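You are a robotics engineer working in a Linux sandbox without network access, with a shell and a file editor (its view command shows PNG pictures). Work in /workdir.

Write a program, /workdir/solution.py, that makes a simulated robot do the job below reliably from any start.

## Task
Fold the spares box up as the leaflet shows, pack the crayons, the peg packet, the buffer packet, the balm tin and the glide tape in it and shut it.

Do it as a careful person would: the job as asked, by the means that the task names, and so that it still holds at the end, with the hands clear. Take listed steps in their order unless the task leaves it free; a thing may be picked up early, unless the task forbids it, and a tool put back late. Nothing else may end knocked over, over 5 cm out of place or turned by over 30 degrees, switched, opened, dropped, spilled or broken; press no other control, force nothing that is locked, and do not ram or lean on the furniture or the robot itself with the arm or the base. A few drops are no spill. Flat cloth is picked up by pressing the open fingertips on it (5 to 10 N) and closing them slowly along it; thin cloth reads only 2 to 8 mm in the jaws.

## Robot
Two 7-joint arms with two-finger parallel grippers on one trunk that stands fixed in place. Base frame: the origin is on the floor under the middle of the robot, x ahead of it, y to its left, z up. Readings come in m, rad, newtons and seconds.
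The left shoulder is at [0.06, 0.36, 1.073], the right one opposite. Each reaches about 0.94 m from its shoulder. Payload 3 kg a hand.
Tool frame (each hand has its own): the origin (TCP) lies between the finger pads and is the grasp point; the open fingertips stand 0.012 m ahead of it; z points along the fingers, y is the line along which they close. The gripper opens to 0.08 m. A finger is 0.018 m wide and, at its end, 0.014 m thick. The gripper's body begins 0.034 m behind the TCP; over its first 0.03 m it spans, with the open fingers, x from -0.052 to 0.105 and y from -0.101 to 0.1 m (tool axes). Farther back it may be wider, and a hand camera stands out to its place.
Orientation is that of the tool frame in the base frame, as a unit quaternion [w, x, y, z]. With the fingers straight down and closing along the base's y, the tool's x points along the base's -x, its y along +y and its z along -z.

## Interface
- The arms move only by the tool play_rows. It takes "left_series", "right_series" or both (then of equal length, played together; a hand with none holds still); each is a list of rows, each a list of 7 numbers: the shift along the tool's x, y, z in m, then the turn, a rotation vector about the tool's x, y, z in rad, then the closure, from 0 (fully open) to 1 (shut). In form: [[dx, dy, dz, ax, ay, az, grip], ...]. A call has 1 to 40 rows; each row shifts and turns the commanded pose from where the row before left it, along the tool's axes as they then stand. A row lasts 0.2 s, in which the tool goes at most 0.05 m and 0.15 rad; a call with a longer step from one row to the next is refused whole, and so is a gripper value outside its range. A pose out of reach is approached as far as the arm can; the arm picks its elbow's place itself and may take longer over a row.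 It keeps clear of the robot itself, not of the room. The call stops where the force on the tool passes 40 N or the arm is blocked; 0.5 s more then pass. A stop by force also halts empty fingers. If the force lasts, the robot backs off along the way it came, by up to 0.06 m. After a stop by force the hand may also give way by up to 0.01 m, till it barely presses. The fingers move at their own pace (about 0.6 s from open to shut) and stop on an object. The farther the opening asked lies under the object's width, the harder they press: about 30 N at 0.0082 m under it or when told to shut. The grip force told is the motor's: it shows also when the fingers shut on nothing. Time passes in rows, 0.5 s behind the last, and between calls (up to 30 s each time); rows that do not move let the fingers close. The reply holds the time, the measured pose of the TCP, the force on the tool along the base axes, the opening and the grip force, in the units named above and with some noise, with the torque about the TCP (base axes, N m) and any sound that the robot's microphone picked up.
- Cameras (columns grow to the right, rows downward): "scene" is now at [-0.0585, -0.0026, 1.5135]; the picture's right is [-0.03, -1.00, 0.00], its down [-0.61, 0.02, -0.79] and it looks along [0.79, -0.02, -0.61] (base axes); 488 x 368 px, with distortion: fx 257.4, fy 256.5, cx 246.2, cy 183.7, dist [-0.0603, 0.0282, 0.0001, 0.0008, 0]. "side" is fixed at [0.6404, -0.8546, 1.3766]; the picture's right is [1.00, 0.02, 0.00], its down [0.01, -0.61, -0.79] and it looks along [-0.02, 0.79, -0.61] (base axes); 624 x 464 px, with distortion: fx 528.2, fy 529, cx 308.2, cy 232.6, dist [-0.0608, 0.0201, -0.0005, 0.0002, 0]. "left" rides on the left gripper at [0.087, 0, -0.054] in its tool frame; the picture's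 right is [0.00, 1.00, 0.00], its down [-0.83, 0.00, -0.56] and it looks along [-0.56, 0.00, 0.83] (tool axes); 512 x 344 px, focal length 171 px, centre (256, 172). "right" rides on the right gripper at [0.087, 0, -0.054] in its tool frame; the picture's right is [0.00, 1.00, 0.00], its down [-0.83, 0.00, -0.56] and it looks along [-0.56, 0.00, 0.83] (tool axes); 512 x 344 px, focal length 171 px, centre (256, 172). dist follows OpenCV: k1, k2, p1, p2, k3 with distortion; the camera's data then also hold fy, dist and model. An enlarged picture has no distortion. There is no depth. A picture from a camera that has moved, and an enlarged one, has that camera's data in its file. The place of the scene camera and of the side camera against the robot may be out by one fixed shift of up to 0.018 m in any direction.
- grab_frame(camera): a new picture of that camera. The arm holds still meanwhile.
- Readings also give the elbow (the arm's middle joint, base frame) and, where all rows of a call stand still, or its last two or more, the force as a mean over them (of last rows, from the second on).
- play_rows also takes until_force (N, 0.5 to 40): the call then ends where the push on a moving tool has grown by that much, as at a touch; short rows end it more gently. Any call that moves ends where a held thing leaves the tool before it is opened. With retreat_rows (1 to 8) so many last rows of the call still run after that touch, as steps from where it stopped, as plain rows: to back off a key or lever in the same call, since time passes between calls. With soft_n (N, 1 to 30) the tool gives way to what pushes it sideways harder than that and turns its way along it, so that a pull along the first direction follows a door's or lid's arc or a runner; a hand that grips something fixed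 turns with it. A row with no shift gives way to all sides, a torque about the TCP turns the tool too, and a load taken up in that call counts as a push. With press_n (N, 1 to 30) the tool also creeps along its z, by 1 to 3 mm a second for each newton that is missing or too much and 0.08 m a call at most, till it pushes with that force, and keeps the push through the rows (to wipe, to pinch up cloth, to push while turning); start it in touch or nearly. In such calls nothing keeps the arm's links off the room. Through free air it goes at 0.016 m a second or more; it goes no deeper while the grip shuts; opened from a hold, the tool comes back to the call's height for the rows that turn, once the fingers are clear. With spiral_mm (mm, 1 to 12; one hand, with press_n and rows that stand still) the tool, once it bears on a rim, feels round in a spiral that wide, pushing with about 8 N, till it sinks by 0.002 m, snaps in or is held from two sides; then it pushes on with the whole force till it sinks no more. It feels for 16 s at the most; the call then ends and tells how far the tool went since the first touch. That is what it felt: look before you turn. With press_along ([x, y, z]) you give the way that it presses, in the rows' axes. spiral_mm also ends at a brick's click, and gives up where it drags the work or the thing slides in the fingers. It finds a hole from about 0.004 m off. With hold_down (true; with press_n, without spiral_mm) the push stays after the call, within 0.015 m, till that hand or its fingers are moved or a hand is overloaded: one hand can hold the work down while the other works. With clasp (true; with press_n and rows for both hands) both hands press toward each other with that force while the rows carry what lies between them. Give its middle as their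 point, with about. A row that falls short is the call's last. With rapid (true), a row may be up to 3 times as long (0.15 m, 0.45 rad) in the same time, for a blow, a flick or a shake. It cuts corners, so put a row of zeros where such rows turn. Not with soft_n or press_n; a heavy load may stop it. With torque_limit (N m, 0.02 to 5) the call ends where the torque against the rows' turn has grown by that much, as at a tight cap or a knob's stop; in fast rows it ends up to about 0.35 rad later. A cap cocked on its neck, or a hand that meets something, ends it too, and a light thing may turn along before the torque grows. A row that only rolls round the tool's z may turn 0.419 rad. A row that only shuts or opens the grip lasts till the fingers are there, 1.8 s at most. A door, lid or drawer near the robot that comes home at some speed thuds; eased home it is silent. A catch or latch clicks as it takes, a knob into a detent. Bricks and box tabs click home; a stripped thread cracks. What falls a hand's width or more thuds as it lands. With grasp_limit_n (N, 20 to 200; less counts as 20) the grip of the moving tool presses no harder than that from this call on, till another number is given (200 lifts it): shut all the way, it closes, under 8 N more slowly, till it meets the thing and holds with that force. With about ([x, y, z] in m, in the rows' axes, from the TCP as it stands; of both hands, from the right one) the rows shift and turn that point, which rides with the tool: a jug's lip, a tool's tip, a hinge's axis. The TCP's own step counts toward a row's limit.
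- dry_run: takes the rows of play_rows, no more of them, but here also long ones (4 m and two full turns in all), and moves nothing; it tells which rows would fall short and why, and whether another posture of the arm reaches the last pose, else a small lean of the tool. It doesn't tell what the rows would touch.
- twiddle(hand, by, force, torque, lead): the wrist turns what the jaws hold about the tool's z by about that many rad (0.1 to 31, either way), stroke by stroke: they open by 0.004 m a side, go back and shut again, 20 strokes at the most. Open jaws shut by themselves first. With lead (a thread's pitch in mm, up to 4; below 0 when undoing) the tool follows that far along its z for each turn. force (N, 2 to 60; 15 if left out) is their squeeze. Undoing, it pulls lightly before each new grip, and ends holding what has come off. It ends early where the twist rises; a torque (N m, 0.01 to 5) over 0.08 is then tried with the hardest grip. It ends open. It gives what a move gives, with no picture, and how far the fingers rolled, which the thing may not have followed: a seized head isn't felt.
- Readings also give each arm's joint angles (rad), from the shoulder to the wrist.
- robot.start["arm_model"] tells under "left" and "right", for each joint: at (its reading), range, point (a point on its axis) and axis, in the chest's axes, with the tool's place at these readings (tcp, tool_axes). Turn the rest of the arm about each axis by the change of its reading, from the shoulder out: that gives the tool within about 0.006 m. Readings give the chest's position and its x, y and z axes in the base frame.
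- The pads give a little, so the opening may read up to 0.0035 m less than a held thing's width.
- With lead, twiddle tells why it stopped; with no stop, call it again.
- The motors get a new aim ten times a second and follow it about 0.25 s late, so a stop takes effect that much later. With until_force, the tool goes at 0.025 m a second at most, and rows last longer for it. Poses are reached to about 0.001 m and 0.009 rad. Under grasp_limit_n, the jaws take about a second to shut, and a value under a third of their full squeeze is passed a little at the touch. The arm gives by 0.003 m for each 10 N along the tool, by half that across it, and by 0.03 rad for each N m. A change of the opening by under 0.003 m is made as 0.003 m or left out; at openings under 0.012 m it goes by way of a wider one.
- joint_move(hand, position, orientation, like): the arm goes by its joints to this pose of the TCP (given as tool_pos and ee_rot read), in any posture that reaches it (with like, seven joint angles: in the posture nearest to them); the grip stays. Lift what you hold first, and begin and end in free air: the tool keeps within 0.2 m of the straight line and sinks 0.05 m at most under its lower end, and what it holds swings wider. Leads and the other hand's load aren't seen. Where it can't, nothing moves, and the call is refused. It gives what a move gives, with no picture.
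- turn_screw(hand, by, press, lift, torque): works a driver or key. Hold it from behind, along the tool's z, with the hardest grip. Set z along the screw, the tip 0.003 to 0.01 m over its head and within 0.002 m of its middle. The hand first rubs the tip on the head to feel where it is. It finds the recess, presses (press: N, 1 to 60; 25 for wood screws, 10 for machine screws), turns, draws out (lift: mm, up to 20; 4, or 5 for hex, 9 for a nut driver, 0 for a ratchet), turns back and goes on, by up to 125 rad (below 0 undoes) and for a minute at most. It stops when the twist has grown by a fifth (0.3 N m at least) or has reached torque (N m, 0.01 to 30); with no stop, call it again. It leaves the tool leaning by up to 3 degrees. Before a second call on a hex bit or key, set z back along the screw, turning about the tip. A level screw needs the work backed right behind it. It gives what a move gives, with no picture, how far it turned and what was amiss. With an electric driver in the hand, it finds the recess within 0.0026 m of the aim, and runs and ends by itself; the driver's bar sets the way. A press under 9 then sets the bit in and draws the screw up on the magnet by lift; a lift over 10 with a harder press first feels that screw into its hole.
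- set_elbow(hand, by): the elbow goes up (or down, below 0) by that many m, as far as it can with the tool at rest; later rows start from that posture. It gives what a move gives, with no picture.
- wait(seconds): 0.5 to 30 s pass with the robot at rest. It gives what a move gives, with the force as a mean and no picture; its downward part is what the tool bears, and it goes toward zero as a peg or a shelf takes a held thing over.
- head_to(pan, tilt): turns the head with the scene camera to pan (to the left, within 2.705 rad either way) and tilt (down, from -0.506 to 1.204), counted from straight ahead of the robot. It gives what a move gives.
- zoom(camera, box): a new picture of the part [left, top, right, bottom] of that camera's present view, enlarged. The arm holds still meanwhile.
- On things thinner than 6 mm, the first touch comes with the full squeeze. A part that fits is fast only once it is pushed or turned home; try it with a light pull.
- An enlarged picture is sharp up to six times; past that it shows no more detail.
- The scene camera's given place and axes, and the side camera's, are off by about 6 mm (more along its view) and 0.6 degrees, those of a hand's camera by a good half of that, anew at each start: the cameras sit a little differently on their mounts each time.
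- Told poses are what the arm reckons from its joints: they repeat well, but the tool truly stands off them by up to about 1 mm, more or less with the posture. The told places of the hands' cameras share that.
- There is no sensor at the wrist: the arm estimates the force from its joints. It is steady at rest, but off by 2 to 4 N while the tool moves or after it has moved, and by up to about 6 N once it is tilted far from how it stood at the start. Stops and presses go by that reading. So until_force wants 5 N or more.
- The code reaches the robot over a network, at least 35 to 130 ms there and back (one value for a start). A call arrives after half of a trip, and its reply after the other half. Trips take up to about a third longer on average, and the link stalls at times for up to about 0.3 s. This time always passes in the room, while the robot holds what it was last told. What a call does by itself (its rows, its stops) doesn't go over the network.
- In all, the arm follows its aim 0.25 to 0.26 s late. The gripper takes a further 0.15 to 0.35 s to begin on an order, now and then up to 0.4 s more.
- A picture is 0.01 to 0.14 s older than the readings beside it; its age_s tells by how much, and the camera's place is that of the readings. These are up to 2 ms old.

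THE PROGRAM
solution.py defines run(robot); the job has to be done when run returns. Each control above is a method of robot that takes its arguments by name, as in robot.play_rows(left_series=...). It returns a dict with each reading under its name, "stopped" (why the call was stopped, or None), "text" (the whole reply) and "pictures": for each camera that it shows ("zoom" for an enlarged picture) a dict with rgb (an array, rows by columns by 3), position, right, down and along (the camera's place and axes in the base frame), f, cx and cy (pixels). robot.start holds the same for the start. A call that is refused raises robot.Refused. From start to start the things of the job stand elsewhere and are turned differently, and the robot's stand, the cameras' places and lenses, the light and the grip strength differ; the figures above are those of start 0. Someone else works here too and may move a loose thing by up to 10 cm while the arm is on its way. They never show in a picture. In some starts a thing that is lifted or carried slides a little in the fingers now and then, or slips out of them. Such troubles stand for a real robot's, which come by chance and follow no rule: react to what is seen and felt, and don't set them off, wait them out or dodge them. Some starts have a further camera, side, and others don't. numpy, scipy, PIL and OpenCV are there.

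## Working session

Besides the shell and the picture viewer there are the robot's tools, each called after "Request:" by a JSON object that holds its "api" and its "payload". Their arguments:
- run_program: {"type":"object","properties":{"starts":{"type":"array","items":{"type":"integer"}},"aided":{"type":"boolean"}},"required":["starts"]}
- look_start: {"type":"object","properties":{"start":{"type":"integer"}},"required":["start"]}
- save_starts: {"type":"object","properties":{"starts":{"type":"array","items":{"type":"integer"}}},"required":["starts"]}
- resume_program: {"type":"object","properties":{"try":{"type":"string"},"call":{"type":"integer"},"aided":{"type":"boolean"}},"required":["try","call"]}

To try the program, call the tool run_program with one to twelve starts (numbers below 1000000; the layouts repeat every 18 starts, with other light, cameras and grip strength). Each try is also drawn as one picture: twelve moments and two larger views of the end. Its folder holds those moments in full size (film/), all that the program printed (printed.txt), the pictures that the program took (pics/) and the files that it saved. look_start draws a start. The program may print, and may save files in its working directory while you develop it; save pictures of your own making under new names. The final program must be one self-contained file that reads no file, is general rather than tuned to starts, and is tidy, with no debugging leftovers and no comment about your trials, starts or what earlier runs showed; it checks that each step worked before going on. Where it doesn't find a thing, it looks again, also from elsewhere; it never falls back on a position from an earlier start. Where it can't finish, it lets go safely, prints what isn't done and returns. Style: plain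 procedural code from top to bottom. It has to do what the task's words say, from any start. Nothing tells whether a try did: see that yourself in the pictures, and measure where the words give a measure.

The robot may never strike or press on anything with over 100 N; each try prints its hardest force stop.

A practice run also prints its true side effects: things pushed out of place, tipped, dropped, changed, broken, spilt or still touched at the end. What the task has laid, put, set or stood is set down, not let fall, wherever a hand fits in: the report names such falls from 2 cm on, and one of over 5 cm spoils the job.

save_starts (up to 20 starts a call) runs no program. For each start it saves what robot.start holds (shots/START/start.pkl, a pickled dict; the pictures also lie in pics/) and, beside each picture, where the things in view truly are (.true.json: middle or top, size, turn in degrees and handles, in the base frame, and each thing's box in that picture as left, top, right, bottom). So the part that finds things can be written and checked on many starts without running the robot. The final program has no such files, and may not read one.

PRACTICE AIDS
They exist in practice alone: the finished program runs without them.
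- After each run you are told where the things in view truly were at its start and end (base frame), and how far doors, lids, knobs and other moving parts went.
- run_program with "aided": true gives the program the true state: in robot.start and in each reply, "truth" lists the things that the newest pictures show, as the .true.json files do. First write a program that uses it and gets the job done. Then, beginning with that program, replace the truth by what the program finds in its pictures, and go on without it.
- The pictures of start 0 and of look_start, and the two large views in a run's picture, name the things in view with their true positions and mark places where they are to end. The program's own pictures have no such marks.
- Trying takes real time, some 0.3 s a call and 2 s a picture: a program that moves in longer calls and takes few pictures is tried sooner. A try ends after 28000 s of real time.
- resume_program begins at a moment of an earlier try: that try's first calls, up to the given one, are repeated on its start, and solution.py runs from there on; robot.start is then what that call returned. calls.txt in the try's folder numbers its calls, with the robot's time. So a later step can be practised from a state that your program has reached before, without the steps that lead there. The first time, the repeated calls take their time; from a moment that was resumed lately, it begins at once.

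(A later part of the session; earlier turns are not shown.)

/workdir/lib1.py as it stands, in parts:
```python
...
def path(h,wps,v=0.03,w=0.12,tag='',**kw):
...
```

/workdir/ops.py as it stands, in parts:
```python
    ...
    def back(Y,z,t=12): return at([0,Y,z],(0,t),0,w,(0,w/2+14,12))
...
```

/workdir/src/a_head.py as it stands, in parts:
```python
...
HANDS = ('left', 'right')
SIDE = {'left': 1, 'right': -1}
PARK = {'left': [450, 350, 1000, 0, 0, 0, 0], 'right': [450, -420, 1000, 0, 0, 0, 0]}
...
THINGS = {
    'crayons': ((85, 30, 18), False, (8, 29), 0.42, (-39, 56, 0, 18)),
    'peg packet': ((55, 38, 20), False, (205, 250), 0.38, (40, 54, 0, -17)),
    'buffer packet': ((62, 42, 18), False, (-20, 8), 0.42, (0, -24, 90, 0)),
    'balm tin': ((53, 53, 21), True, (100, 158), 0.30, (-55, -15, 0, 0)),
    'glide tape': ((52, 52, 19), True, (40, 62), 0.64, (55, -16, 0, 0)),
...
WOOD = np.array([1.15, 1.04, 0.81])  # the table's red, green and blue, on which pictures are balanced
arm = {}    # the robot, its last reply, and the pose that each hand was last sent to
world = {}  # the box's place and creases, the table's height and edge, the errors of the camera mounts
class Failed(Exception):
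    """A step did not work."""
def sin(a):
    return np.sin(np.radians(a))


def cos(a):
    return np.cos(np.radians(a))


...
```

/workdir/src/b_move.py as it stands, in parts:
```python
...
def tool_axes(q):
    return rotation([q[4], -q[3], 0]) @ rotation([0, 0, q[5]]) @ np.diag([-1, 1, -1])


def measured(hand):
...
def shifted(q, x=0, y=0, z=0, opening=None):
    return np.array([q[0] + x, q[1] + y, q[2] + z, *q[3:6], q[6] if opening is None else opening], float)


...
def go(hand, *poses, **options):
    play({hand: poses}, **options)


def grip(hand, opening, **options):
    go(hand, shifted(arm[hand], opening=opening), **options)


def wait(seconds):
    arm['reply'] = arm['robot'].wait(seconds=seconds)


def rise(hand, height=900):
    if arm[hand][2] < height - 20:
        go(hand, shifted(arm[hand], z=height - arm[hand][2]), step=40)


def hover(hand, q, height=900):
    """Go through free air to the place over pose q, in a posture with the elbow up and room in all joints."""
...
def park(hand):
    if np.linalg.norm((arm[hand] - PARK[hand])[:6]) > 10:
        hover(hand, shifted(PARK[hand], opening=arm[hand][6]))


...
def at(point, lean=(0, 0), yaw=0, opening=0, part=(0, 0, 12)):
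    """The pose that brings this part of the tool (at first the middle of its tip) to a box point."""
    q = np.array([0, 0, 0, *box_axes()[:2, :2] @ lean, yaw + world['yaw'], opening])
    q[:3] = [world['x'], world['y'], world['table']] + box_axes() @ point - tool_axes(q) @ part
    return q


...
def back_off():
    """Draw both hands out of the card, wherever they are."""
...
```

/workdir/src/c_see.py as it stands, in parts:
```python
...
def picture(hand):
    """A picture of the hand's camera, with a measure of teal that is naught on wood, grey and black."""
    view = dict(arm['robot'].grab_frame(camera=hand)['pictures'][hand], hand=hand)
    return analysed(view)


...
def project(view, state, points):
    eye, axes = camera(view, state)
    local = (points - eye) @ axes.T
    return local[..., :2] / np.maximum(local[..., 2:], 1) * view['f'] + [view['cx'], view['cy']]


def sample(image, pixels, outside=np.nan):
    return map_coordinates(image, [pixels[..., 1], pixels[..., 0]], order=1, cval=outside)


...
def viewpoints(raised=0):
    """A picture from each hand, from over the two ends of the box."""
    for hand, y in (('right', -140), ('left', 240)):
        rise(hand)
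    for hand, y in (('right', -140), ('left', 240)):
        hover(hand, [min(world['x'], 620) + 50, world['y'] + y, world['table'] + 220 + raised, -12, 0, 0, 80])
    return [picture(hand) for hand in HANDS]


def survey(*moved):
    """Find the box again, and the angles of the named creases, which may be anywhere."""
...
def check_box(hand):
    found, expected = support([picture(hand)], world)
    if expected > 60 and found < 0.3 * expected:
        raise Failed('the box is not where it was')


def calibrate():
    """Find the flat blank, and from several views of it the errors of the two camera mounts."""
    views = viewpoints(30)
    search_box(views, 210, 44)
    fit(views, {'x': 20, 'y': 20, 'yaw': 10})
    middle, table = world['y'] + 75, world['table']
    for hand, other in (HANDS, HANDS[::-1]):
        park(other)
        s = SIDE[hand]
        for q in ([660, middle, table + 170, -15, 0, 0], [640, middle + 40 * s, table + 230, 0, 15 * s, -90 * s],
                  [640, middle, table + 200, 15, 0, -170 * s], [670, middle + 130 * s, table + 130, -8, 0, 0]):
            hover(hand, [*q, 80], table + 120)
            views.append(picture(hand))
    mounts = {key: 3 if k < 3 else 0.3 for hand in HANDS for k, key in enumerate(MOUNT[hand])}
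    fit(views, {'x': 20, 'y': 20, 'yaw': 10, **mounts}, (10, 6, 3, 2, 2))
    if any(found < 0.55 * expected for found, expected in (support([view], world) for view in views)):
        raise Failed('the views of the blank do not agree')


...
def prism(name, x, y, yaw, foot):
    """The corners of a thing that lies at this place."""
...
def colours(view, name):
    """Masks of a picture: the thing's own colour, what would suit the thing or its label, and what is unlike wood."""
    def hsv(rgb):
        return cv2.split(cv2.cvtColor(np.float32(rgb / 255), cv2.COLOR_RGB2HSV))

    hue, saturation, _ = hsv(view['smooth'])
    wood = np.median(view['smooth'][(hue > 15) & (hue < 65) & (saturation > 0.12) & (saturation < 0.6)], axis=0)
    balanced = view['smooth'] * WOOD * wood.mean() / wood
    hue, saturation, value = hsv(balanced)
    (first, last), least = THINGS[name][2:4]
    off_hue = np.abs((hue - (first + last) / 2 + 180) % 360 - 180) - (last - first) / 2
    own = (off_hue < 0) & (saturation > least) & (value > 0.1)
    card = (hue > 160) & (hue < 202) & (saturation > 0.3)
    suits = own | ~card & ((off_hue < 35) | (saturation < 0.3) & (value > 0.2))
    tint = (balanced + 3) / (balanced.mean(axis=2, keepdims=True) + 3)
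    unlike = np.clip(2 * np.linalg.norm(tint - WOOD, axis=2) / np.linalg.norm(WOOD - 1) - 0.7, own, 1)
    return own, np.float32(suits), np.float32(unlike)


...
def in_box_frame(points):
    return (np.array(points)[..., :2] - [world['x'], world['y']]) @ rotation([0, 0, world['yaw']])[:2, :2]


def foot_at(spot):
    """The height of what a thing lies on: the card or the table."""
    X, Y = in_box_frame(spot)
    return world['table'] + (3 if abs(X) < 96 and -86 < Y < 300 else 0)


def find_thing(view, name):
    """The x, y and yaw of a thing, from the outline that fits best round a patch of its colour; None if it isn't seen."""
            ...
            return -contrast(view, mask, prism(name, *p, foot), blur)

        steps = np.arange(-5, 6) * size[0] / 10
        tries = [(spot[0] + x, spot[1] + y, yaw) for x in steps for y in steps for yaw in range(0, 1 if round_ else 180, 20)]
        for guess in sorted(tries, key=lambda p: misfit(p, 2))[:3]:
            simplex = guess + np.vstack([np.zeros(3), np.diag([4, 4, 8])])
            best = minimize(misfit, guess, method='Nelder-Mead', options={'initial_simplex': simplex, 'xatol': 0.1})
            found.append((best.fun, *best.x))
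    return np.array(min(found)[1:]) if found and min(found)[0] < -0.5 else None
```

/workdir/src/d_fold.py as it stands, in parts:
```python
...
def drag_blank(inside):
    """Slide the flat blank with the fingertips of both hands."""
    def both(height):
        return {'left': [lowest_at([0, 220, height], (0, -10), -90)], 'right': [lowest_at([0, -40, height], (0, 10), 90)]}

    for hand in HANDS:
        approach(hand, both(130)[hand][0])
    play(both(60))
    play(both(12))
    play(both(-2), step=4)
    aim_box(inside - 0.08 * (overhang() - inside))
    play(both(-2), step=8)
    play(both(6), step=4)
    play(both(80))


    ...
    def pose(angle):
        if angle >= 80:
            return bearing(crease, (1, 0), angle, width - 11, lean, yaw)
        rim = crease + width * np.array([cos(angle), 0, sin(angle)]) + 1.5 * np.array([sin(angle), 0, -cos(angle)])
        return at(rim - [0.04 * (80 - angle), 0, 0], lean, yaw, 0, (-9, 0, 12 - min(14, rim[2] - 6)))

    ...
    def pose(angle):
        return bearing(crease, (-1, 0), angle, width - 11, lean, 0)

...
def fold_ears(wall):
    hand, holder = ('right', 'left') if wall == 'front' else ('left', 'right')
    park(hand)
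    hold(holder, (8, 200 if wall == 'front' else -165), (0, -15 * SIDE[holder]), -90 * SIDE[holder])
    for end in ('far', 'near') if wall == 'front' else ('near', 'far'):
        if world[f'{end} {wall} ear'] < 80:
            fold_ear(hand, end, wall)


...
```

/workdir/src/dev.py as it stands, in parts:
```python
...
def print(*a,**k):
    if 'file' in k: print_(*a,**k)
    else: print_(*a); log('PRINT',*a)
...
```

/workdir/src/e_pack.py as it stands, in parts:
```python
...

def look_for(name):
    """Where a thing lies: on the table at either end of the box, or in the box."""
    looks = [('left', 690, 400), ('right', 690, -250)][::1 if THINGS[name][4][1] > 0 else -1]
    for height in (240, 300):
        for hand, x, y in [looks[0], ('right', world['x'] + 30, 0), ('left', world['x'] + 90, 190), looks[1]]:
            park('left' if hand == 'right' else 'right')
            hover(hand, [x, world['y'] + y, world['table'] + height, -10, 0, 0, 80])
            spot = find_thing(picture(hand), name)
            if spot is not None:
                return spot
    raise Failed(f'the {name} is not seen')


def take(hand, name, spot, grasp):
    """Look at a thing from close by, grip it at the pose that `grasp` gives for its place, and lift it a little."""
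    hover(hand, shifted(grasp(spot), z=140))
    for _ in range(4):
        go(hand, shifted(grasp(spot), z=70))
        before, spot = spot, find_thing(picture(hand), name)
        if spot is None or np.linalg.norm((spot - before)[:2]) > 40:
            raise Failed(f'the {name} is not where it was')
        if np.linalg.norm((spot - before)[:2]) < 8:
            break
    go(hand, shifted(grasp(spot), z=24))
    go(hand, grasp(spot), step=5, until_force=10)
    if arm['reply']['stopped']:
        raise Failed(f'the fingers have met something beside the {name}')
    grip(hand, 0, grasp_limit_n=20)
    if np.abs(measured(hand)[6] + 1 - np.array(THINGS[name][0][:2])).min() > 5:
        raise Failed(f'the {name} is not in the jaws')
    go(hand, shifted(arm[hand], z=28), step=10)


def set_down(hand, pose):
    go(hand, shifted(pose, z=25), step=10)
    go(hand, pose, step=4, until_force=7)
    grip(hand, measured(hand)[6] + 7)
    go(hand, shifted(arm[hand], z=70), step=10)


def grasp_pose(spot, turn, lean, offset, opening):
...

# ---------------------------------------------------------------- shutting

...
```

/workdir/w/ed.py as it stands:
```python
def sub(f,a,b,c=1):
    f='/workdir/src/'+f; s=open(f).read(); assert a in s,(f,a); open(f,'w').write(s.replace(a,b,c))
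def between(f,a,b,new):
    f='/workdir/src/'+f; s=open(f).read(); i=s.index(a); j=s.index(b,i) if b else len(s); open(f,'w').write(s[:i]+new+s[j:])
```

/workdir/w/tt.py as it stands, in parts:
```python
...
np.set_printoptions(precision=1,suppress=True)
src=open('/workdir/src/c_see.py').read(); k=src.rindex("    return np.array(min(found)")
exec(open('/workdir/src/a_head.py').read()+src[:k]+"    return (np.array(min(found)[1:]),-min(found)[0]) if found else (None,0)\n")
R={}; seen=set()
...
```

View /workdir/w/a.png

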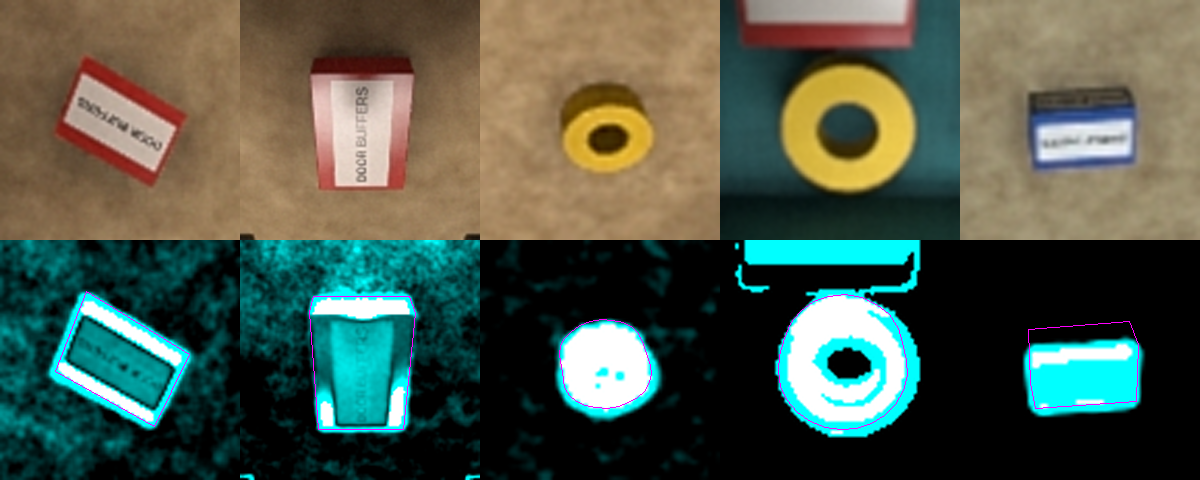

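```bash
cd /workdir && python3 - <<'E'
import sys; sys.path.insert(0,'/workdir/w')
from ed import *
between('c_see.py','    def hsv(rgb):',"    (first, last), least",'''    ground = [(x, y, world['table']) for x in range(580, 900, 10) for y in range(-560, 560, 10)]
    wood = np.array([sample(c, project(view, world, np.array(ground))) for c in cv2.split(view['smooth'])]).T
    wood = np.median(wood[wood[:, 0] > 1.12 * wood[:, 2]], axis=0)
    balanced = np.float32(view['smooth'] * WOOD * wood.mean() / wood)
    hue, saturation, value = cv2.split(cv2.cvtColor(balanced / 255, cv2.COLOR_RGB2HSV))
''')
sub('c_see.py',"< -0.5 else None","< -0.48 else None")
between('e_pack.py','def look_for','# ---------------------------------------------------------------- shutting','''def look_for(name):
    """Where a thing lies: on the table at either end of the box, or in the box."""
    ends = [('left', 690, 400), ('right', 690, -250)][::1 if THINGS[name][4][1] > 0 else -1]
    for height in (240, 190, 300):
        for hand, x, y in [ends[0], ('right', world['x'] + 30, 0), ('left', world['x'] + 90, 190), ends[1]]:
            park(OTHER[hand])
            hover(hand, [x, world['y'] + y, world['table'] + height, -10, 0, 0, 80])
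            spot = find_thing(picture(hand), name)
            if spot is not None:
                return spot
    raise Failed(f'the {name} is not seen')


def take(hand, name, spot, grasp):
    """Look at a thing from close by till it is seen at rest, grip it as `grasp` says for its place, and lift it a little."""
    hover(hand, shifted(grasp(spot), z=140))
    for _ in range(4):
        go(hand, shifted(grasp(spot), z=70))
        before, spot = spot, find_thing(picture(hand), name)
        if spot is None or np.linalg.norm((spot - before)[:2]) > 40:
            raise Failed(f'the {name} is not where it was')
        if np.linalg.norm((spot - before)[:2]) < 6:
            break
    go(hand, shifted(grasp(spot), z=24))
    go(hand, grasp(spot), step=5, until_force=10)
    if arm['reply']['stopped']:
        raise Failed(f'the fingers have met something beside the {name}')
    grip(hand, 0, grasp_limit_n=20)
    if np.abs(measured(hand)[6] + 1 - np.array(THINGS[name][0])).min() > 6:
        raise Failed(f'the {name} is not in the jaws')
    go(hand, shifted(arm[hand], z=28), step=10)


def set_down(hand, pose):
    """Lower what the hand holds till it touches, and let go only if that is at about the right height."""
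    go(hand, shifted(pose, z=max(arm[hand][2] - pose[2], 25)), step=20)
    go(hand, pose, step=4, until_force=7)
    if measured(hand)[2] > pose[2] + 12:
        raise Failed('something is in the way of setting it down')
    grip(hand, measured(hand)[6] + 7)
    go(hand, shifted(arm[hand], z=70), step=10)


def grasp_pose(spot, turn, lean, offset, opening):
    """Fingers beside a thing, `offset` from its middle in the direction `turn`, and leaning that way."""
    way = np.array([cos(turn), sin(turn)])
    q = np.array([0, 0, 0, *lean * way, turn, min(opening, 80)])
    q[:3] = [*spot[:2] + offset * way, foot_at(spot) + 12.5] - 7 * tool_axes(q)[:, 2]
    return q


def from_shoulder(hand, spot):
    """How far off a place is for this arm, and in which direction."""
    x, y = spot[:2] - [60, 360 * SIDE[hand]]
    return np.hypot(x, y), np.degrees(np.arctan2(y, x))


def fetch(hand, name, spot):
    """Take a thing that is too far off for an upright hand with a leaning one, and set it down nearer."""
    size, round_ = THINGS[name][:2]

    def grasp(place):
        distance, outward = from_shoulder(hand, place)
        pitch = 90 if size[0] < 70 else 180
        turn = outward if round_ else outward + (place[2] - outward + pitch / 2) % pitch - pitch / 2
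        camera_up = SIDE[hand] * (turn - outward) > -25
        q = grasp_pose(place, turn, 20 if not camera_up else 38 if distance < 875 else 42, min(886 - distance, 0), 80)
        q[5] -= 180 * SIDE[hand] * camera_up
        return q

    def room(place):
        return min([110] + [np.linalg.norm(place - s[:2]) for n, s in world['things'].items() if n != name])

    place = max((np.array([x, SIDE[hand] * y]) for x in (760, 700, 640) for y in (340, 410, 480)), key=room)
    take(hand, name, spot, grasp)
    set_down(hand, np.r_[place, arm[hand][2] - 27.5, arm[hand][3:]])


def put(hand, name, spot):
    """Carry a thing to its place in the box; if it can't be set down there, bring it back."""
    size, round_, _, _, (X, Y, yaw, offset) = THINGS[name]
    yaw *= -SIDE[hand]

    def grasp(place):
        return grasp_pose(place, yaw if round_ else yaw + (place[2] - yaw + 90) % 180 - 90, 0, offset, size[1] + 20)

    take(hand, name, spot, grasp)
    source = shifted(arm[hand], z=-28)
    slot = at([X + offset * cos(yaw), Y + offset * sin(yaw), 11], yaw=yaw)
    inland = np.r_[at([45, Y, 11])[:3], slot[3:]]
    try:
        go(hand, shifted(source, z=64), step=15)
        go(hand, shifted(inland, z=60), shifted(slot, z=60), step=25)
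        check_box(hand)
        set_down(hand, slot)
    except Failed:
        wait(1)
        if measured(hand)[6] > 12:
            go(hand, shifted(arm[hand], z=slot[2] + 60 - arm[hand][2]), step=10)
            set_down(hand, source)
        raise


def well_placed(name, spot):
    """Whether a thing lies near its own place, and clear of where the wings and the flap come down."""
    if spot is None:
        return False
    X, Y = in_box_frame(prism(name, *spot, 0)).T
    return np.linalg.norm(in_box_frame(spot) - THINGS[name][4][:2]) < 14 and np.abs(X).max() < 89 and Y.min() > -66


def pack(name):
    spot, dropped = look_for(name), False
    for _ in range(8):
        if well_placed(name, spot) and not dropped:
            world['things'].pop(name, None)
            return
        hand = 'left' if spot[1] > world['y'] + 130 else 'right'
        park(OTHER[hand])
        try:
            far_off = from_shoulder(hand, spot)[0] > 775 or spot[0] > 815
            (fetch if far_off else put)(hand, name, spot)
            rise(hand)
            spot, dropped = find_thing(picture(hand), name), False
        except Failed as why:
            print(f'Broke off while packing the {name}: {why}')
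            back_off()
            survey()
            spot, dropped = None, True
        if spot is None:
            spot = look_for(name)
    raise Failed(f'the {name} is not in the box')


def pack_box():
    """Pack all things; then look at them together, and see to any that is not in its place."""
    missing = list(THINGS)
    for _ in range(2):
        for name in missing:
            pack(name)
        views = survey()
        missing = [name for name in THINGS if not any(well_placed(name, find_thing(view, name)) for view in views)]


''')
sub('a_head.py',"SIDE = {","OTHER = {'left': 'right', 'right': 'left'}\nSIDE = {")
sub('c_see.py',"""    for hand, other in (HANDS, HANDS[::-1]):
        park(other)
""","""    for hand in HANDS:
        park(OTHER[hand])
""")
sub('c_see.py',"""    for hand, y in (('right', -140), ('left', 240)):
        rise(hand)
""","""    for hand in HANDS[::-1]:
        rise(hand)
""")
sub('d_fold.py',"""    hand, holder = ('right', 'left') if wall == 'front' else ('left', 'right')
""","""    hand, holder = HANDS[::-1] if wall == 'front' else HANDS
""")
E
python3 w/tt.py '06[345]*' | grep -v '^(.\(near\|look\)' ; ./B half
```

```text
063_start4/thing06_419.pkl peg packet look 5.4 0.71
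063_start4/thing09_442.pkl buffer packet near 47.3 0.24
064_start4/thing05_420.pkl peg packet look 5.1 0.71
064_start4/thing12_457.pkl buffer packet near 36.8 0.28
064_start4/thing20_494.pkl glide tape near 12.7 0.74
065_start10/thing32_426.pkl peg packet look 6.9 0.67
065_start10/thing39_463.pkl buffer packet near 1.2 0.5
065_start3/thing39_464.pkl buffer packet near 60.4 0.32
065_start3/thing49_513.pkl glide tape near 5.5 0.71
FALSE 063_start4/view01_347.pklright crayons [ 601.7 -404.9   96.1] 0.41 
FALSE 063_start4/view02_371.pklright crayons [ 601.9 -404.8   96.3] 0.41 
FALSE 065_start0/view01_28.pklright crayons [ 619.2 -395.4   74.2] 0.41 
FALSE 065_start10/view01_28.pklright crayons [ 649.2 -414.8   46.8] 0.39 
FALSE 065_start17/view01_28.pklright crayons [ 606.8 -385.8   62.7] 0.42 
FALSE 065_start3/view01_28.pklright crayons [ 590.3 -395.4   65. ] 0.42 
('box', 'balm tin') 3/3 err 3.8 max 5.0 ang 0 score min 0.76
('box', 'buffer packet') 3/3 err 2.8 max 4.0 ang 2 score min 0.79
('box', 'crayons') 3/3 err 2.4 max 3.4 ang 1 score min 0.83
('box', 'glide tape') 2/2 err 1.2 max 1.5 ang 0 score min 0.63
('box', 'peg packet') 3/3 err 3.0 max 3.1 ang 2 score min 0.77
('far', 'balm tin') 6/6 err 2.3 max 4.1 ang 0 score min 0.81
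('far', 'buffer packet') 6/6 err 1.8 max 3.4 ang 1 score min 0.83
('far', 'crayons') 6/6 err 2.8 max 4.0 ang 2 score min 0.61
('far', 'glide tape') 12/12 err 2.6 max 4.2 ang 0 score min 0.77
('far', 'peg packet') 4/6 err 5.5 max 7.4 ang 3 score min 0.43
```

Request:
{"api": "run_program", "payload": {"starts": [0,3,10,17], "aided": true}}

```text
start 0: the program ran to its end; ended at 1128 s after 599 calls; force stops 1, the hardest at 40 N; side effects: none; picture: runs/070_start0/film.png
truly, at the start (base frame, m): spares box middle [0.691, -0.08, 0.741], turned -2.0 degrees; crayons middle [0.697, 0.306, 0.749], turned -9.0 degrees; spares box inside top [0.691, -0.079, 0.743], turned -2.0 degrees; peg packet middle [0.783, 0.339, 0.75], turned -107.0 degrees; buffer packet middle [0.624, -0.387, 0.749], turned -107.0 degrees; balm tin middle [0.729, -0.398, 0.75], turned -85.0 degrees; glide tape middle [0.924, -0.276, 0.749], turned -65.0 degrees; spares box left lid wing middle [0.586, 0.145, 0.741], turned to 0.0 degrees (shut 90.0, open 0.0); spares box left back ear middle [0.572, 0.035, 0.741], turned to 0.0 degrees (shut 90.0, open 0.0); spares box lid middle [0.697, 0.139, 0.741], turned to 0.0 degrees (shut 90.0, open 0.0); spares box left front ear middle [0.566, -0.189, 0.741], turned to -0.0 degrees (shut 90.0, open 0.0); spares box lid flap middle [0.7, 0.241, 0.741], turned to 0.0 degrees (shut 90.0, open 0.0); spares box back wall middle [0.694, 0.032, 0.741], turned to -0.0 degrees (shut 90.0, open 0.0); spares box left side middle [0.569, -0.077, 0.741], turned to 0.0 degrees (shut 90.0, open 0.0); spares box inner wall middle [0.687, -0.25, 0.741], turned to -0.0 degrees (shut 90.0, open 0.0); spares box wall top middle [0.687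, -0.221, 0.741], turned to -0.0 degrees (shut 90.0, open 0.0)
truly, at the end (base frame, m): spares box middle [0.648, -0.12, 0.741], turned -1.0 degrees; crayons middle [0.611, -0.063, 0.752], turned -1.0 degrees; spares box inside top [0.648, -0.118, 0.743], turned -1.0 degrees; peg packet middle [0.69, -0.066, 0.753], turned 179.0 degrees; buffer packet middle [0.648, -0.144, 0.752], turned -91.0 degrees; balm tin middle [0.592, -0.133, 0.753], turned -86.0 degrees; glide tape middle [0.704, -0.136, 0.752], turned -67.0 degrees; spares box wall top middle [0.647, -0.203, 0.793], turned to 81.2 degrees (shut 90.0, open 0.0); spares box lid flap middle [0.647, -0.195, 0.782], turned to 89.7 degrees (shut 90.0, open 0.0); spares box front wall middle [0.647, -0.207, 0.767], turned to 89.5 degrees (shut 90.0, open 0.0); spares box inner wall middle [0.647, -0.2, 0.768], turned to 97.9 degrees (shut 90.0, open 0.0); spares box right front ear middle [0.714, -0.204, 0.767], turned to 89.6 degrees (shut 90.0, open 0.0); spares box lid middle [0.648, -0.112, 0.798], turned to 89.2 degrees (shut 90.0, open 0.0); spares box left front ear middle [0.579, -0.202, 0.767], turned to 89.6 degrees (shut 90.0, open 0.0); spares box right lid wing middle [0.739, -0.119, 0.778], turned to 92.8 degrees (shut 90.0, open 0.0); spares box right side middle [0.745, -0.122, 0.767], turned to 90.7 degrees (shut 90.0, open 0.0)
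truly, parts that move: spares box left lid wing turns from 90 (shut) to 0 (open) degrees: 0 at the start, 0 to 156.9 on the way, 93.5 at the end; spares box left back ear turns from 90 (shut) to 0 (open) degrees: 0 at the start, -40.2 to 144.4 on the way, 89.4 at the end; spares box lid turns from 90 (shut) to 0 (open) degrees: 0 at the start, 0 to 92.7 on the way, 89.2 at the end; spares box left front ear turns from 90 (shut) to 0 (open) degrees: -0 at the start, -43.5 to 146.9 on the way, 89.6 at the end; spares box lid flap turns from 90 (shut) to 0 (open) degrees: 0 at the start, 0 to 141.8 on the way, 89.7 at the end; spares box back wall turns from 90 (shut) to 0 (open) degrees: -0 at the start, -0.7 to 90.5 on the way, 87.3 at the end; spares box left side turns from 90 (shut) to 0 (open) degrees: 0 at the start, 0 to 150.4 on the way, 89.8 at the end; spares box inner wall turns from 90 (shut) to 0 (open) degrees: -0 at the start, -0 to 110 on the way, 97.9 at the end
Broke off while shutting the lid: stopped (right hand): the force on the tool passed its limit at 40 N (the readings are from after the stop); the commanded pose is now the measured one

start 3: the program ran to its end; ended at 1322 s after 719 calls; force stops 1, the hardest at 158 N; side effects: none; picture: runs/070_start3/film.png
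truly, at the start (base frame, m): spares box middle [0.704, -0.096, 0.741], turned 10.0 degrees; crayons middle [0.773, 0.361, 0.749], turned -9.0 degrees; spares box inside top [0.703, -0.094, 0.743], turned 10.0 degrees; peg packet middle [0.825, 0.271, 0.75], turned -44.0 degrees; buffer packet middle [0.599, -0.388, 0.749], turned -117.0 degrees; balm tin middle [0.735, -0.393, 0.75], turned -52.0 degrees; glide tape middle [0.938, -0.289, 0.749], turned -115.0 degrees; spares box lid flap middle [0.648, 0.221, 0.741], turned to 0.0 degrees (shut 90.0, open 0.0); spares box lid middle [0.666, 0.12, 0.741], turned to 0.0 degrees (shut 90.0, open 0.0); spares box left front ear middle [0.603, -0.228, 0.741], turned to -0.0 degrees (shut 90.0, open 0.0); spares box left lid wing middle [0.555, 0.104, 0.741], turned to 0.0 degrees (shut 90.0, open 0.0); spares box right lid wing middle [0.776, 0.142, 0.741], turned to 0.0 degrees (shut 90.0, open 0.0); spares box back wall middle [0.684, 0.015, 0.741], turned to -0.0 degrees (shut 90.0, open 0.0); spares box inner wall middle [0.733, -0.263, 0.741], turned to -0.0 degrees (shut 90.0, open 0.0); spares box wall top middle [0.728, -0.235, 0.741], turned to -0.0 degrees (shut 90.0, open 0.0); spares box front wall middle [0.723, -0.207, 0.741], turned to -0.0 degrees (shut 90.0, open 0.0)
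truly, at the end (base frame, m): spares box middle [0.647, -0.121, 0.741], turned -1.0 degrees; crayons middle [0.61, -0.066, 0.752], turned -1.0 degrees; spares box inside top [0.647, -0.119, 0.743], turned -1.0 degrees; peg packet middle [0.686, -0.069, 0.753], turned 0.0 degrees; buffer packet middle [0.647, -0.148, 0.752], turned -91.0 degrees; balm tin middle [0.591, -0.138, 0.753], turned -54.0 degrees; glide tape middle [0.701, -0.14, 0.752], turned -19.0 degrees; spares box wall top middle [0.646, -0.204, 0.793], turned to 79.9 degrees (shut 90.0, open 0.0); spares box lid flap middle [0.646, -0.195, 0.787], turned to 90.7 degrees (shut 90.0, open 0.0); spares box front wall middle [0.646, -0.207, 0.767], turned to 89.5 degrees (shut 90.0, open 0.0); spares box inner wall middle [0.646, -0.2, 0.769], turned to 99.2 degrees (shut 90.0, open 0.0); spares box right front ear middle [0.713, -0.205, 0.767], turned to 89.6 degrees (shut 90.0, open 0.0); spares box lid middle [0.647, -0.113, 0.8], turned to 87.5 degrees (shut 90.0, open 0.0); spares box left front ear middle [0.579, -0.203, 0.767], turned to 89.6 degrees (shut 90.0, open 0.0); spares box right lid wing middle [0.738, -0.119, 0.781], turned to 93.0 degrees (shut 90.0, open 0.0); spares box back wall middle [0.648, -0.033, 0.767], turned to 87.1 degrees (shut 90.0, open 0.0)
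truly, parts that move: spares box lid flap turns from 90 (shut) to 0 (open) degrees: 0 at the start, 0 to 140.5 on the way, 90.7 at the end; spares box lid turns from 90 (shut) to 0 (open) degrees: 0 at the start, 0 to 93.1 on the way, 87.5 at the end; spares box left front ear turns from 90 (shut) to 0 (open) degrees: -0 at the start, -40.3 to 146.3 on the way, 89.6 at the end; spares box left lid wing turns from 90 (shut) to 0 (open) degrees: 0 at the start, 0 to 157.2 on the way, 93.6 at the end; spares box right lid wing turns from 90 (shut) to 0 (open) degrees: 0 at the start, 0 to 156.1 on the way, 93 at the end; spares box back wall turns from 90 (shut) to 0 (open) degrees: -0 at the start, -0.5 to 90.5 on the way, 87.1 at the end; spares box inner wall turns from 90 (shut) to 0 (open) degrees: -0 at the start, -0 to 109.1 on the way, 99.2 at the end; spares box wall top turns from 90 (shut) to 0 (open) degrees: -0 at the start, -0.1 to 98.3 on the way, 79.9 at the end
Broke off while folding the far wing: stopped in row 1 (right hand): the force on the tool passed its limit at 158 N (the readings are from after the stop); the commanded pose is now the measured one
Broke off while packing the crayons: the crayons is not in the jaws
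Broke off while packing the crayons: stopped in row 5 (left hand): the held thing left the tool; the commanded pose is now the measured one
Broke off while packing the peg packet: stopped in row 3 (left hand): the held thing left the tool; the commanded pose is now the measured one
Broke off while packing the glide tape: stopped in row 10 (right hand): the held thing left the tool; the commanded pose is now the measured one

start 10: the program ran to its end; ended at 1128 s after 620 calls; force stops 0; side effects: none; picture: runs/070_start10/film.png
truly, at the start (base frame, m): spares box middle [0.7, -0.141, 0.741], turned 13.0 degrees; crayons middle [0.633, 0.312, 0.749], turned -14.0 degrees; spares box inside top [0.7, -0.139, 0.743], turned 13.0 degrees; peg packet middle [0.859, 0.352, 0.75], turned -85.0 degrees; buffer packet middle [0.643, -0.421, 0.749], turned -119.0 degrees; balm tin middle [0.728, -0.405, 0.75], turned -76.0 degrees; glide tape middle [0.911, -0.278, 0.749], turned -112.0 degrees; spares box lid flap middle [0.628, 0.173, 0.741], turned to 0.0 degrees (shut 90.0, open 0.0); spares box left lid wing middle [0.541, 0.051, 0.741], turned to 0.0 degrees (shut 90.0, open 0.0); spares box lid middle [0.651, 0.073, 0.741], turned to 0.0 degrees (shut 90.0, open 0.0); spares box left front ear middle [0.606, -0.278, 0.741], turned to -0.0 degrees (shut 90.0, open 0.0); spares box right lid wing middle [0.759, 0.101, 0.741], turned to 0.0 degrees (shut 90.0, open 0.0); spares box wall top middle [0.731, -0.279, 0.741], turned to -0.0 degrees (shut 90.0, open 0.0); spares box front wall middle [0.725, -0.25, 0.741], turned to -0.0 degrees (shut 90.0, open 0.0); spares box left side middle [0.581, -0.168, 0.741], turned to 0.0 degrees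 (shut 90.0, open 0.0); spares box inner wall middle [0.738, -0.306, 0.741], turned to -0.0 degrees (shut 90.0, open 0.0)
truly, at the end (base frame, m): spares box middle [0.648, -0.121, 0.741], turned -3.0 degrees; crayons middle [0.612, -0.062, 0.752], turned -3.0 degrees; spares box inside top [0.648, -0.119, 0.743], turned -3.0 degrees; peg packet middle [0.689, -0.068, 0.753], turned -4.0 degrees; buffer packet middle [0.647, -0.147, 0.752], turned -93.0 degrees; balm tin middle [0.591, -0.133, 0.753], turned -80.0 degrees; glide tape middle [0.702, -0.139, 0.752], turned -111.0 degrees; spares box wall top middle [0.644, -0.204, 0.793], turned to 85.9 degrees (shut 90.0, open 0.0); spares box lid flap middle [0.645, -0.195, 0.788], turned to 90.8 degrees (shut 90.0, open 0.0); spares box front wall middle [0.644, -0.207, 0.767], turned to 89.5 degrees (shut 90.0, open 0.0); spares box inner wall middle [0.644, -0.2, 0.768], turned to 93.3 degrees (shut 90.0, open 0.0); spares box right front ear middle [0.711, -0.207, 0.767], turned to 89.6 degrees (shut 90.0, open 0.0); spares box lid middle [0.648, -0.113, 0.801], turned to 87.2 degrees (shut 90.0, open 0.0); spares box left front ear middle [0.577, -0.201, 0.767], turned to 89.6 degrees (shut 90.0, open 0.0); spares box right lid wing middle [0.739, -0.122, 0.781], turned to 93.1 degrees (shut 90.0, open 0.0); spares box right side middle [0.744, -0.125, 0.767], turned to 90.6 degrees (shut 90.0, open 0.0)
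truly, parts that move: spares box lid flap turns from 90 (shut) to 0 (open) degrees: 0 at the start, 0 to 140.9 on the way, 90.8 at the end; spares box left lid wing turns from 90 (shut) to 0 (open) degrees: 0 at the start, 0 to 154.4 on the way, 92 at the end; spares box lid turns from 90 (shut) to 0 (open) degrees: 0 at the start, 0 to 92 on the way, 87.2 at the end; spares box left front ear turns from 90 (shut) to 0 (open) degrees: -0 at the start, -40.1 to 146.2 on the way, 89.6 at the end; spares box right lid wing turns from 90 (shut) to 0 (open) degrees: 0 at the start, 0 to 156.2 on the way, 93.1 at the end; spares box wall top turns from 90 (shut) to 0 (open) degrees: -0 at the start, -0.1 to 98.2 on the way, 85.9 at the end; spares box front wall turns from 90 (shut) to 0 (open) degrees: -0 at the start, -0.1 to 90.5 on the way, 89.5 at the end; spares box left side turns from 90 (shut) to 0 (open) degrees: 0 at the start, 0 to 149.6 on the way, 90 at the end
Broke off while packing the glide tape: stopped in row 3 (right hand): the held thing left the tool; the commanded pose is now the measured one

start 17: the program ran to its end; ended at 1140 s after 632 calls; force stops 1, the hardest at 174 N; side effects: none; picture: runs/070_start17/film.png
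truly, at the start (base frame, m): spares box middle [0.724, -0.138, 0.741], turned 12.0 degrees; crayons middle [0.616, 0.316, 0.749], turned 8.0 degrees; spares box inside top [0.723, -0.137, 0.743], turned 12.0 degrees; peg packet middle [0.777, 0.308, 0.75], turned -76.0 degrees; buffer packet middle [0.607, -0.398, 0.749], turned -118.0 degrees; balm tin middle [0.735, -0.375, 0.75], turned -75.0 degrees; glide tape middle [0.926, -0.282, 0.749], turned -57.0 degrees; spares box left front ear middle [0.628, -0.274, 0.741], turned to -0.0 degrees (shut 90.0, open 0.0); spares box left side middle [0.604, -0.164, 0.741], turned to 0.0 degrees (shut 90.0, open 0.0); spares box left lid wing middle [0.567, 0.056, 0.741], turned to 0.0 degrees (shut 90.0, open 0.0); spares box lid flap middle [0.656, 0.176, 0.741], turned to 0.0 degrees (shut 90.0, open 0.0); spares box left back ear middle [0.581, -0.055, 0.741], turned to 0.0 degrees (shut 90.0, open 0.0); spares box lid middle [0.677, 0.076, 0.741], turned to 0.0 degrees (shut 90.0, open 0.0); spares box front wall middle [0.747, -0.248, 0.741], turned to -0.0 degrees (shut 90.0, open 0.0); spares box wall top middle [0.753, -0.276, 0.741], turned to -0.0 degrees (shut 90.0, open 0.0); spares box inner wall middle [0.759, -0.304, 0.741], turned to -0.0 degrees (shut 90.0, open 0.0)
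truly, at the end (base frame, m): spares box middle [0.644, -0.121, 0.741], turned -1.0 degrees; crayons middle [0.606, -0.064, 0.752], turned -1.0 degrees; spares box inside top [0.644, -0.119, 0.743], turned -1.0 degrees; peg packet middle [0.683, -0.067, 0.753], turned 0.0 degrees; buffer packet middle [0.642, -0.144, 0.752], turned -91.0 degrees; balm tin middle [0.588, -0.135, 0.753], turned -76.0 degrees; glide tape middle [0.7, -0.137, 0.752], turned -58.0 degrees; spares box wall top middle [0.643, -0.204, 0.793], turned to 79.8 degrees (shut 90.0, open 0.0); spares box lid flap middle [0.643, -0.196, 0.774], turned to 87.8 degrees (shut 90.0, open 0.0); spares box front wall middle [0.643, -0.207, 0.767], turned to 89.5 degrees (shut 90.0, open 0.0); spares box inner wall middle [0.643, -0.2, 0.769], turned to 99.3 degrees (shut 90.0, open 0.0); spares box right front ear middle [0.71, -0.205, 0.767], turned to 89.6 degrees (shut 90.0, open 0.0); spares box left front ear middle [0.576, -0.203, 0.767], turned to 89.6 degrees (shut 90.0, open 0.0); spares box lid middle [0.644, -0.113, 0.794], turned to 91.8 degrees (shut 90.0, open 0.0); spares box right lid wing middle [0.736, -0.118, 0.774], turned to 88.1 degrees (shut 90.0, open 0.0); spares box back wall middle [0.644, -0.033, 0.767], turned to 87.5 degrees (shut 90.0, open 0.0)
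truly, parts that move: spares box left front ear turns from 90 (shut) to 0 (open) degrees: -0 at the start, -37.6 to 146.5 on the way, 89.6 at the end; spares box left side turns from 90 (shut) to 0 (open) degrees: 0 at the start, 0 to 149.1 on the way, 91 at the end; spares box left lid wing turns from 90 (shut) to 0 (open) degrees: 0 at the start, 0 to 155 on the way, 92.3 at the end; spares box lid flap turns from 90 (shut) to 0 (open) degrees: 0 at the start, 0 to 140.5 on the way, 87.8 at the end; spares box left back ear turns from 90 (shut) to 0 (open) degrees: 0 at the start, -37.6 to 145.5 on the way, 89.5 at the end; spares box lid turns from 90 (shut) to 0 (open) degrees: 0 at the start, -0.1 to 92.7 on the way, 91.8 at the end; spares box front wall turns from 90 (shut) to 0 (open) degrees: -0 at the start, -0 to 90.5 on the way, 89.5 at the end; spares box wall top turns from 90 (shut) to 0 (open) degrees: -0 at the start, -0.2 to 98.3 on the way, 79.8 at the end
Broke off while folding the near side: stopped (left hand): the arm was blocked (arm near the robot's body); the commanded pose is now the measured one
```

```bash
cd /workdir; grep -n -B14 -A3 'arm was blocked (arm near' runs/070_start17/log.txt | head -40 | sed -e 's/ STATE.*//' -e 's/  */ /g' | cut -c1-190; for s in 0 3 10; do grep -A9 'STEP folding the near side' runs/070_start$s/log.txt | grep -E 'hover|park' | sed -e 's/  */ /g' | cut -c1-110; done; for s in 0 3 10 17; do grep -h CHECK runs/070_start$s/log.txt | awk '{printf "%s:%.2f/%d ", substr($3,1,9),$4/$5,$5}' | tr ' ' '\n' | awk -F'[:/]' '$2<0.62 || $3<80' | tr '\n' ' '; echo; done
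```

```text
121-.#134 fold_far>rise R z148.2 w0.0 q[ -10 46 32 83 -7 60 -163] F [ 0. 2. 21.] [ 0. 2. -4.] 
122-.#135 viewpoints>rise L z147.9 w69.9 q[ 39 31 3 105 -20 35 57] F [ 2. 0. -1.] [ 0. 2. -0.] 
123-.#136 hover>grip R z147.5 w79.4 q[ -10 46 32 83 -7 60 -163] F [ 2. 0. -1.] [0. 2. 0.] 
124-.#137 viewpoints>hover R z208.1 w79.4 q[ 10 22 -1 103 2 67 8] F [ 1. 0. -2.] [ 1. 2. -1.] 
125-.#138 hover>grip L z148.1 w80.0 q[ 39 31 2 105 -20 35 58] F [ 1. 0. -2.] [ 1. 2. -1.] 
126-.#139 viewpoints>hover L z207.9 w80.0 q[19 29 2 93 3 70 19] F [ 1. -1. 1.] [1. 3. 1.] 
127-SEE #141 True 505/507 1s [ 601.4 -119.7 0.7] err[-0.5 -1.3 -0.1] sF=88 eFf=-15 eFb=-18 wF=21 in=81
128-STEP folding the near side #141
129-.#142 park>hover R z247.8 w79.4 q[-38 -24 29 152 15 50 -20] F [ 0. -1. 2.] [ 0. 3. -1.] 
130-.#143 hover>grip L z208.1 w0.0 q[19 28 2 93 3 70 19] F [ 0. -2. 2.] [ 0. 2. -1.] 
131-.#144 approach>hover L z148.1 w0.0 q[127 49 -59 138 51 -8 34] F [-0. 2. -1.] [-1. 2. 0.] 
132-CHECK left fold_near 371 397
133-.#146 fold_near_side>fold_near L z-29.4 w0.0 q[113 70 -45 129 23 -20 75] F [ 1. 3. -0.] [-0. 0. -1.] 
134-.#147 hover>grip R z247.9 w70.4 q[-38 -24 29 152 15 50 -20] F [ 2. 3. -1.] [-0. 1. -1.] 
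135:!#148 approach>hover R z247.9 w70.4 q[-38 -24 29 152 15 50 -20] F [ 2. 3. -1.] [ 0. 1. -1.] stopped (left hand): the arm was blocked (arm near the robot's body); the commanded pose is no
136:PRINT Broke off while folding the near side: stopped (left hand): the arm was blocked (arm near the robot's body); the commanded pose is now the measured one
137-.#149 back_off>grip L z-29.1 w14.0 q[112 70 -45 130 23 -20 75] F [ 2. 3. -1.] [ 0. 1. -1.] 
138-.#150 back_off L z7.4 w14.0 q[121 64 -47 138 25 -18 74] F [ 1. 3. -3.] [ 0. 1. -1.] 
139-.#151 back_off L z177.6 w14.0 q[143 44 -74 152 24 -8 58] F [ 0. 3. -2.] [ 0. 1. -1.] 
.#122 park>hover R z248.3 w79.4 q[-38 -24 29 152 15 50 -21] F [-0. 0. -0.] [-0. -0. -0.] 
.#123 hover>grip L z207.8 w0.0 q[19 29 2 93 3 70 20] F [-0. 0. -0.] [-1. -0. -0.] 
.#124 approach>hover L z148.6 w0.0 q[126 48 -59 139 47 -9 37] F [-1. -2. 0.] [ 0. -1. 1.] 
.#127 hover>grip R z248.3 w69.5 q[-38 -24 29 152 15 50 -20] F [-2. -3. -0.] [-0. -1. -1.] 
.#128 approach>hover R z147.7 w69.5 q[ 7 21 13 119 -12 35 -152] F [-2. -3. 0.] [ 1. -2. -1.] 
.#122 park>hover R z248.6 w79.9 q[-40 -25 32 152 16 51 -21] F [-0. -0. 2.] [-0. 1. 1.] 
.#123 hover>grip L z208.0 w0.0 q[19 29 2 93 3 70 20] F [-0. -0. 2.] [-0. 1. 1.] 
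.#124 approach>hover L z148.1 w0.0 q[127 49 -61 139 44 -7 42] F [-1. -1. 2.] [0. 0. 1.] 
.#127 hover>grip R z248.6 w69.8 q[-40 -24 32 152 16 51 -21] F [-1. -1. 2.] [-0. 1. 0.] 
.#128 approach>hover R z147.7 w69.8 q[ 7 22 14 119 -12 35 -153] F [-1. -1. 1.] [-1. 0. 1.] 
.#122 park>hover R z247.8 w80.1 q[-41 -25 32 152 17 51 -22] F [-1. 1. 0.] [0. 2. 1.] 
.#123 hover>grip L z208.0 w0.0 q[19 29 2 92 3 70 20] F [-1. 1. 1.] [1. 2. 0.] 
.#124 approach>hover L z148.3 w0.0 q[127 49 -62 139 35 -7 49] F [-0. -1. -1.] [-0. 1. 0.] 
.#127 hover>grip R z248.0 w69.9 q[-41 -25 32 152 17 51 -21] F [ 0. -1. 2.] [-0. 1. -0.] 
.#128 approach>hover R z147.7 w69.9 q[ 7 22 13 118 -12 35 -153] F [-1. -2. 0.] [-1. 1. 0.] 
fold_flap:0.50/375 pack:0.60/220 pack:0.58/172 
lead_box:0.54/346 lead_box:0.60/346 lead_box:0.46/296 fold_flap:0.50/376 pack:0.50/364 pack:0.50/176 
fold_flap:0.49/378 pack:0.51/174 
fold_flap:0.48/353 pack:0.45/175 
```

```bash
cd /workdir && for s in 0 17 10; do echo == $s; grep '^SEE' runs/070_start$s/log.txt | tail -3 | sed -e 's/  */ /g' -e 's/sN=.*eNb/eNb/' | cut -c1-170; sed -n '/STEP shutting/,/STEP pushing/p' runs/070_start$s/log.txt | grep -E 'shut_lid|back_off' | sed -e 's/  */ /g' -e 's/q\[[^]]*\]//g' -e 's/shut_box>//' -e 's/\. / /g' | cut -c1-130 | tail -14; done
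```

```text
== 0
SEE #560 True 666/731 5s [ 564.9 -119.1 0.2] err[ 1.3 0.2 -0. ] eNb=85(+3) eFb=87 h1=90(+4) h2=81 h3=98 h4=0(-3) h5=-0(+4) fl=84 wN=94 wF=93 in=42
SEE #588 True 685/733 5s [ 568.4 -117.9 -1.1] err[ 2.2 0.4 -0.1] eNb=89 eFb=90 h1=90(+4) h2=81 h3=98 h4=87(+3) h5=89 fl=90 wN=94 wF=93 in=46
SEE #599 True 717/764 0s [ 650.4 -119.5 -1. ] err[2. 0.3 0. ] eNb=89 eFb=90 h1=90(+4) h2=81 h3=98 h4=87 h5=89 fl=90 wN=94 wF=93 in=128
.#569 shut_lid L z-22.6 w0.1  F [-3 -1 0.] [-2 -3 9.] 
.#570 shut_lid L z-22.7 w0.1  F [-3 3 0.] [-2 -3 8.] 
.#571 shut_lid L z111.0 w0.1  F [-2 -0 -1.] [-1 -2 11.] h517
.#572 shut_lid L z117.5 w0.2  F [-2 -1 1.] [ 0 -3 8.] h545
.#573 shut_lid L z91.8 w0.0  F [ 0 -1 1.] [ 0 -3 8.] h560 h490
.#574 shut_lid R z66.2 w58.8  F [ 0 -0 1.] [-1 -1 2.] 
.#575 shut_lid L z76.1 w0.1  F [-1 -2 4.] [-1 -1 2.] h573
.#576 shut_lid R z65.7 w58.8  F [-1 0 2.] [-0 -4 0.] fl102
.#577 shut_lid L z69.8 w0.1  R z61.5 w58.8  F [-1 -0 1.] [-1 -3 1.] h579
.#578 shut_lid R z141.2 w58.8  F [-0 -1 1.] [-1 -2 2.] fl95 eNb90 eFb90
.#579 shut_lid L z54.3 w0.1  F [-2 1 8.] [-1 -2 2.] h593 fl87
.#580 shut_lid>wait F [-2 1 8.] [-1 -2 2.] 
.#581 shut_lid L z64.7 w0.1  F [-0 0 -1.] [-1 -2 2.] h589 h487 fl90
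.#582 shut_lid>rise L z148.3 w0.1  F [-1 -2 -1.] [ 1 -3 1.] 
== 17
SEE #593 True 646/707 0s [ 560.6 -122.1 0.2] err[ 0.1 -0.1 -0.1] eNb=86 eFb=86 h1=90(+4) h2=80 h3=99 fl=83 wN=92 wF=87 in=40
SEE #621 True 671/712 5s [ 564.1 -123.2 -0.6] err[ 0.8 -2.2 0.3] eNb=90 eFb=90(-4) h1=90(+4) h2=80 h3=99 h4=88 h5=93 fl=87 wN=92 wF=88 in=44
SEE #632 True 701/733 1s [ 644.4 -123.4 -0.4] err[ 0.9 -2.6 0. ] eNb=90 eFb=90(-5) h1=90(+4) h2=80 h3=99 h4=88 h5=92 fl=88 wN=92 wF=88 in=124
.#602 shut_lid L z-23.0 w0.0  F [-2 3 1.] [-2 1 5.] 
.#603 shut_lid L z-22.5 w0.0  F [-2 6 -1.] [-1 2 4.] 
.#604 shut_lid L z111.0 w0.0  F [-1 4 -1.] [1 2 6.] h517
.#605 shut_lid L z117.6 w0.0  F [-1 0 3.] [2 2 3.] h545
.#606 shut_lid L z90.4 w0.0  F [-1 1 1.] [1 0 3.] h560 h490
.#607 shut_lid R z66.8 w60.0  F [-2 1 2.] [-1 4 -1.] 
.#608 shut_lid L z75.3 w0.0  F [-1 -0 3.] [-1 3 -1.] h575 h488
.#609 shut_lid R z65.7 w60.0  F [-1 0 3.] [ 0 1 -2.] fl101
.#610 shut_lid L z69.8 w0.0  R z61.9 w60.0  F [0 1 4.] [ 0 2 -3.] h579 fl98
.#611 shut_lid R z141.7 w60.0  F [0 0 2.] [ 1 3 -2.] fl95 eNb90 eFb90
.#612 shut_lid L z54.0 w0.0  F [-4 2 10.] [ 1 3 -2.] h592 fl88
.#613 shut_lid>wait F [-3 1 10.] [ 1 3 -2.] 
.#614 shut_lid L z64.8 w0.0  F [-0 1 1.] [ 1 3 -2.] 
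.#615 shut_lid>rise L z147.0 w0.0  F [-2 -1 2.] [ 1 3 -2.] 
== 10
SEE #581 True 652/713 1s [ 563.7 -118. -0.8] err[ 0.1 0.5 -0.4] eNb=85 eFb=86 h1=90(+4) h2=86(-5) h3=93(+6) fl=84 wN=92 wF=93 in=42
SEE #609 True 686/720 5s [ 567.9 -118.7 -2.3] err[ 1. -2. -0.2] eNb=89(-6) eFb=90 h1=90(+4) h2=86(-5) h3=93(+6) h4=87 h5=89 fl=90 wN=92 wF=93 in=47
SEE #620 True 701/730 1s [ 648.8 -122.8 -3. ] err[ 0.9 -2.2 -0.3] eNb=89(-4) eFb=90 h1=90(+4) h2=86(-5) h3=93(+6) h4=87 h5=87 fl=91 wN=92 wF=93 in=127
.#590 shut_lid L z-22.5 w0.0  F [-1 -1 0.] [0 1 8.] 
.#591 shut_lid L z-22.9 w0.0  F [-0 4 1.] [1 2 7.] 
.#592 shut_lid L z111.2 w0.0  F [-2 0 -1.] [2 1 7.] h517
.#593 shut_lid L z117.0 w0.0  F [0 0 3.] [3 2 4.] h545
.#594 shut_lid L z91.6 w0.0  F [0 0 3.] [3 2 5.] h560 h490
.#595 shut_lid R z66.3 w59.7  F [-0 1 3.] [ 2 4 -0.] 
.#596 shut_lid L z76.5 w0.0  F [0 0 4.] [1 4 0.] h572
.#597 shut_lid R z65.3 w59.7  F [-1 2 4.] [-0 1 -0.] fl100
.#598 shut_lid L z70.0 w0.0  R z61.7 w59.7  F [-1 -0 4.] [ 1 1 -0.] fl96 h579
.#599 shut_lid R z141.4 w59.7  F [-1 0 4.] [1 2 0.] eNb90 eFb90
.#600 shut_lid L z54.3 w0.0  F [-4 2 10.] [1 2 0.] h592 fl88
.#601 shut_lid>wait F [-4 1 10.] [1 2 0.] 
.#602 shut_lid L z65.5 w0.0  F [-0 1 -0.] [1 2 0.] h589 h487
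.#603 shut_lid>rise L z147.5 w0.0  F [ 0 -1 -0.] [ 1 3 -0.] 
```

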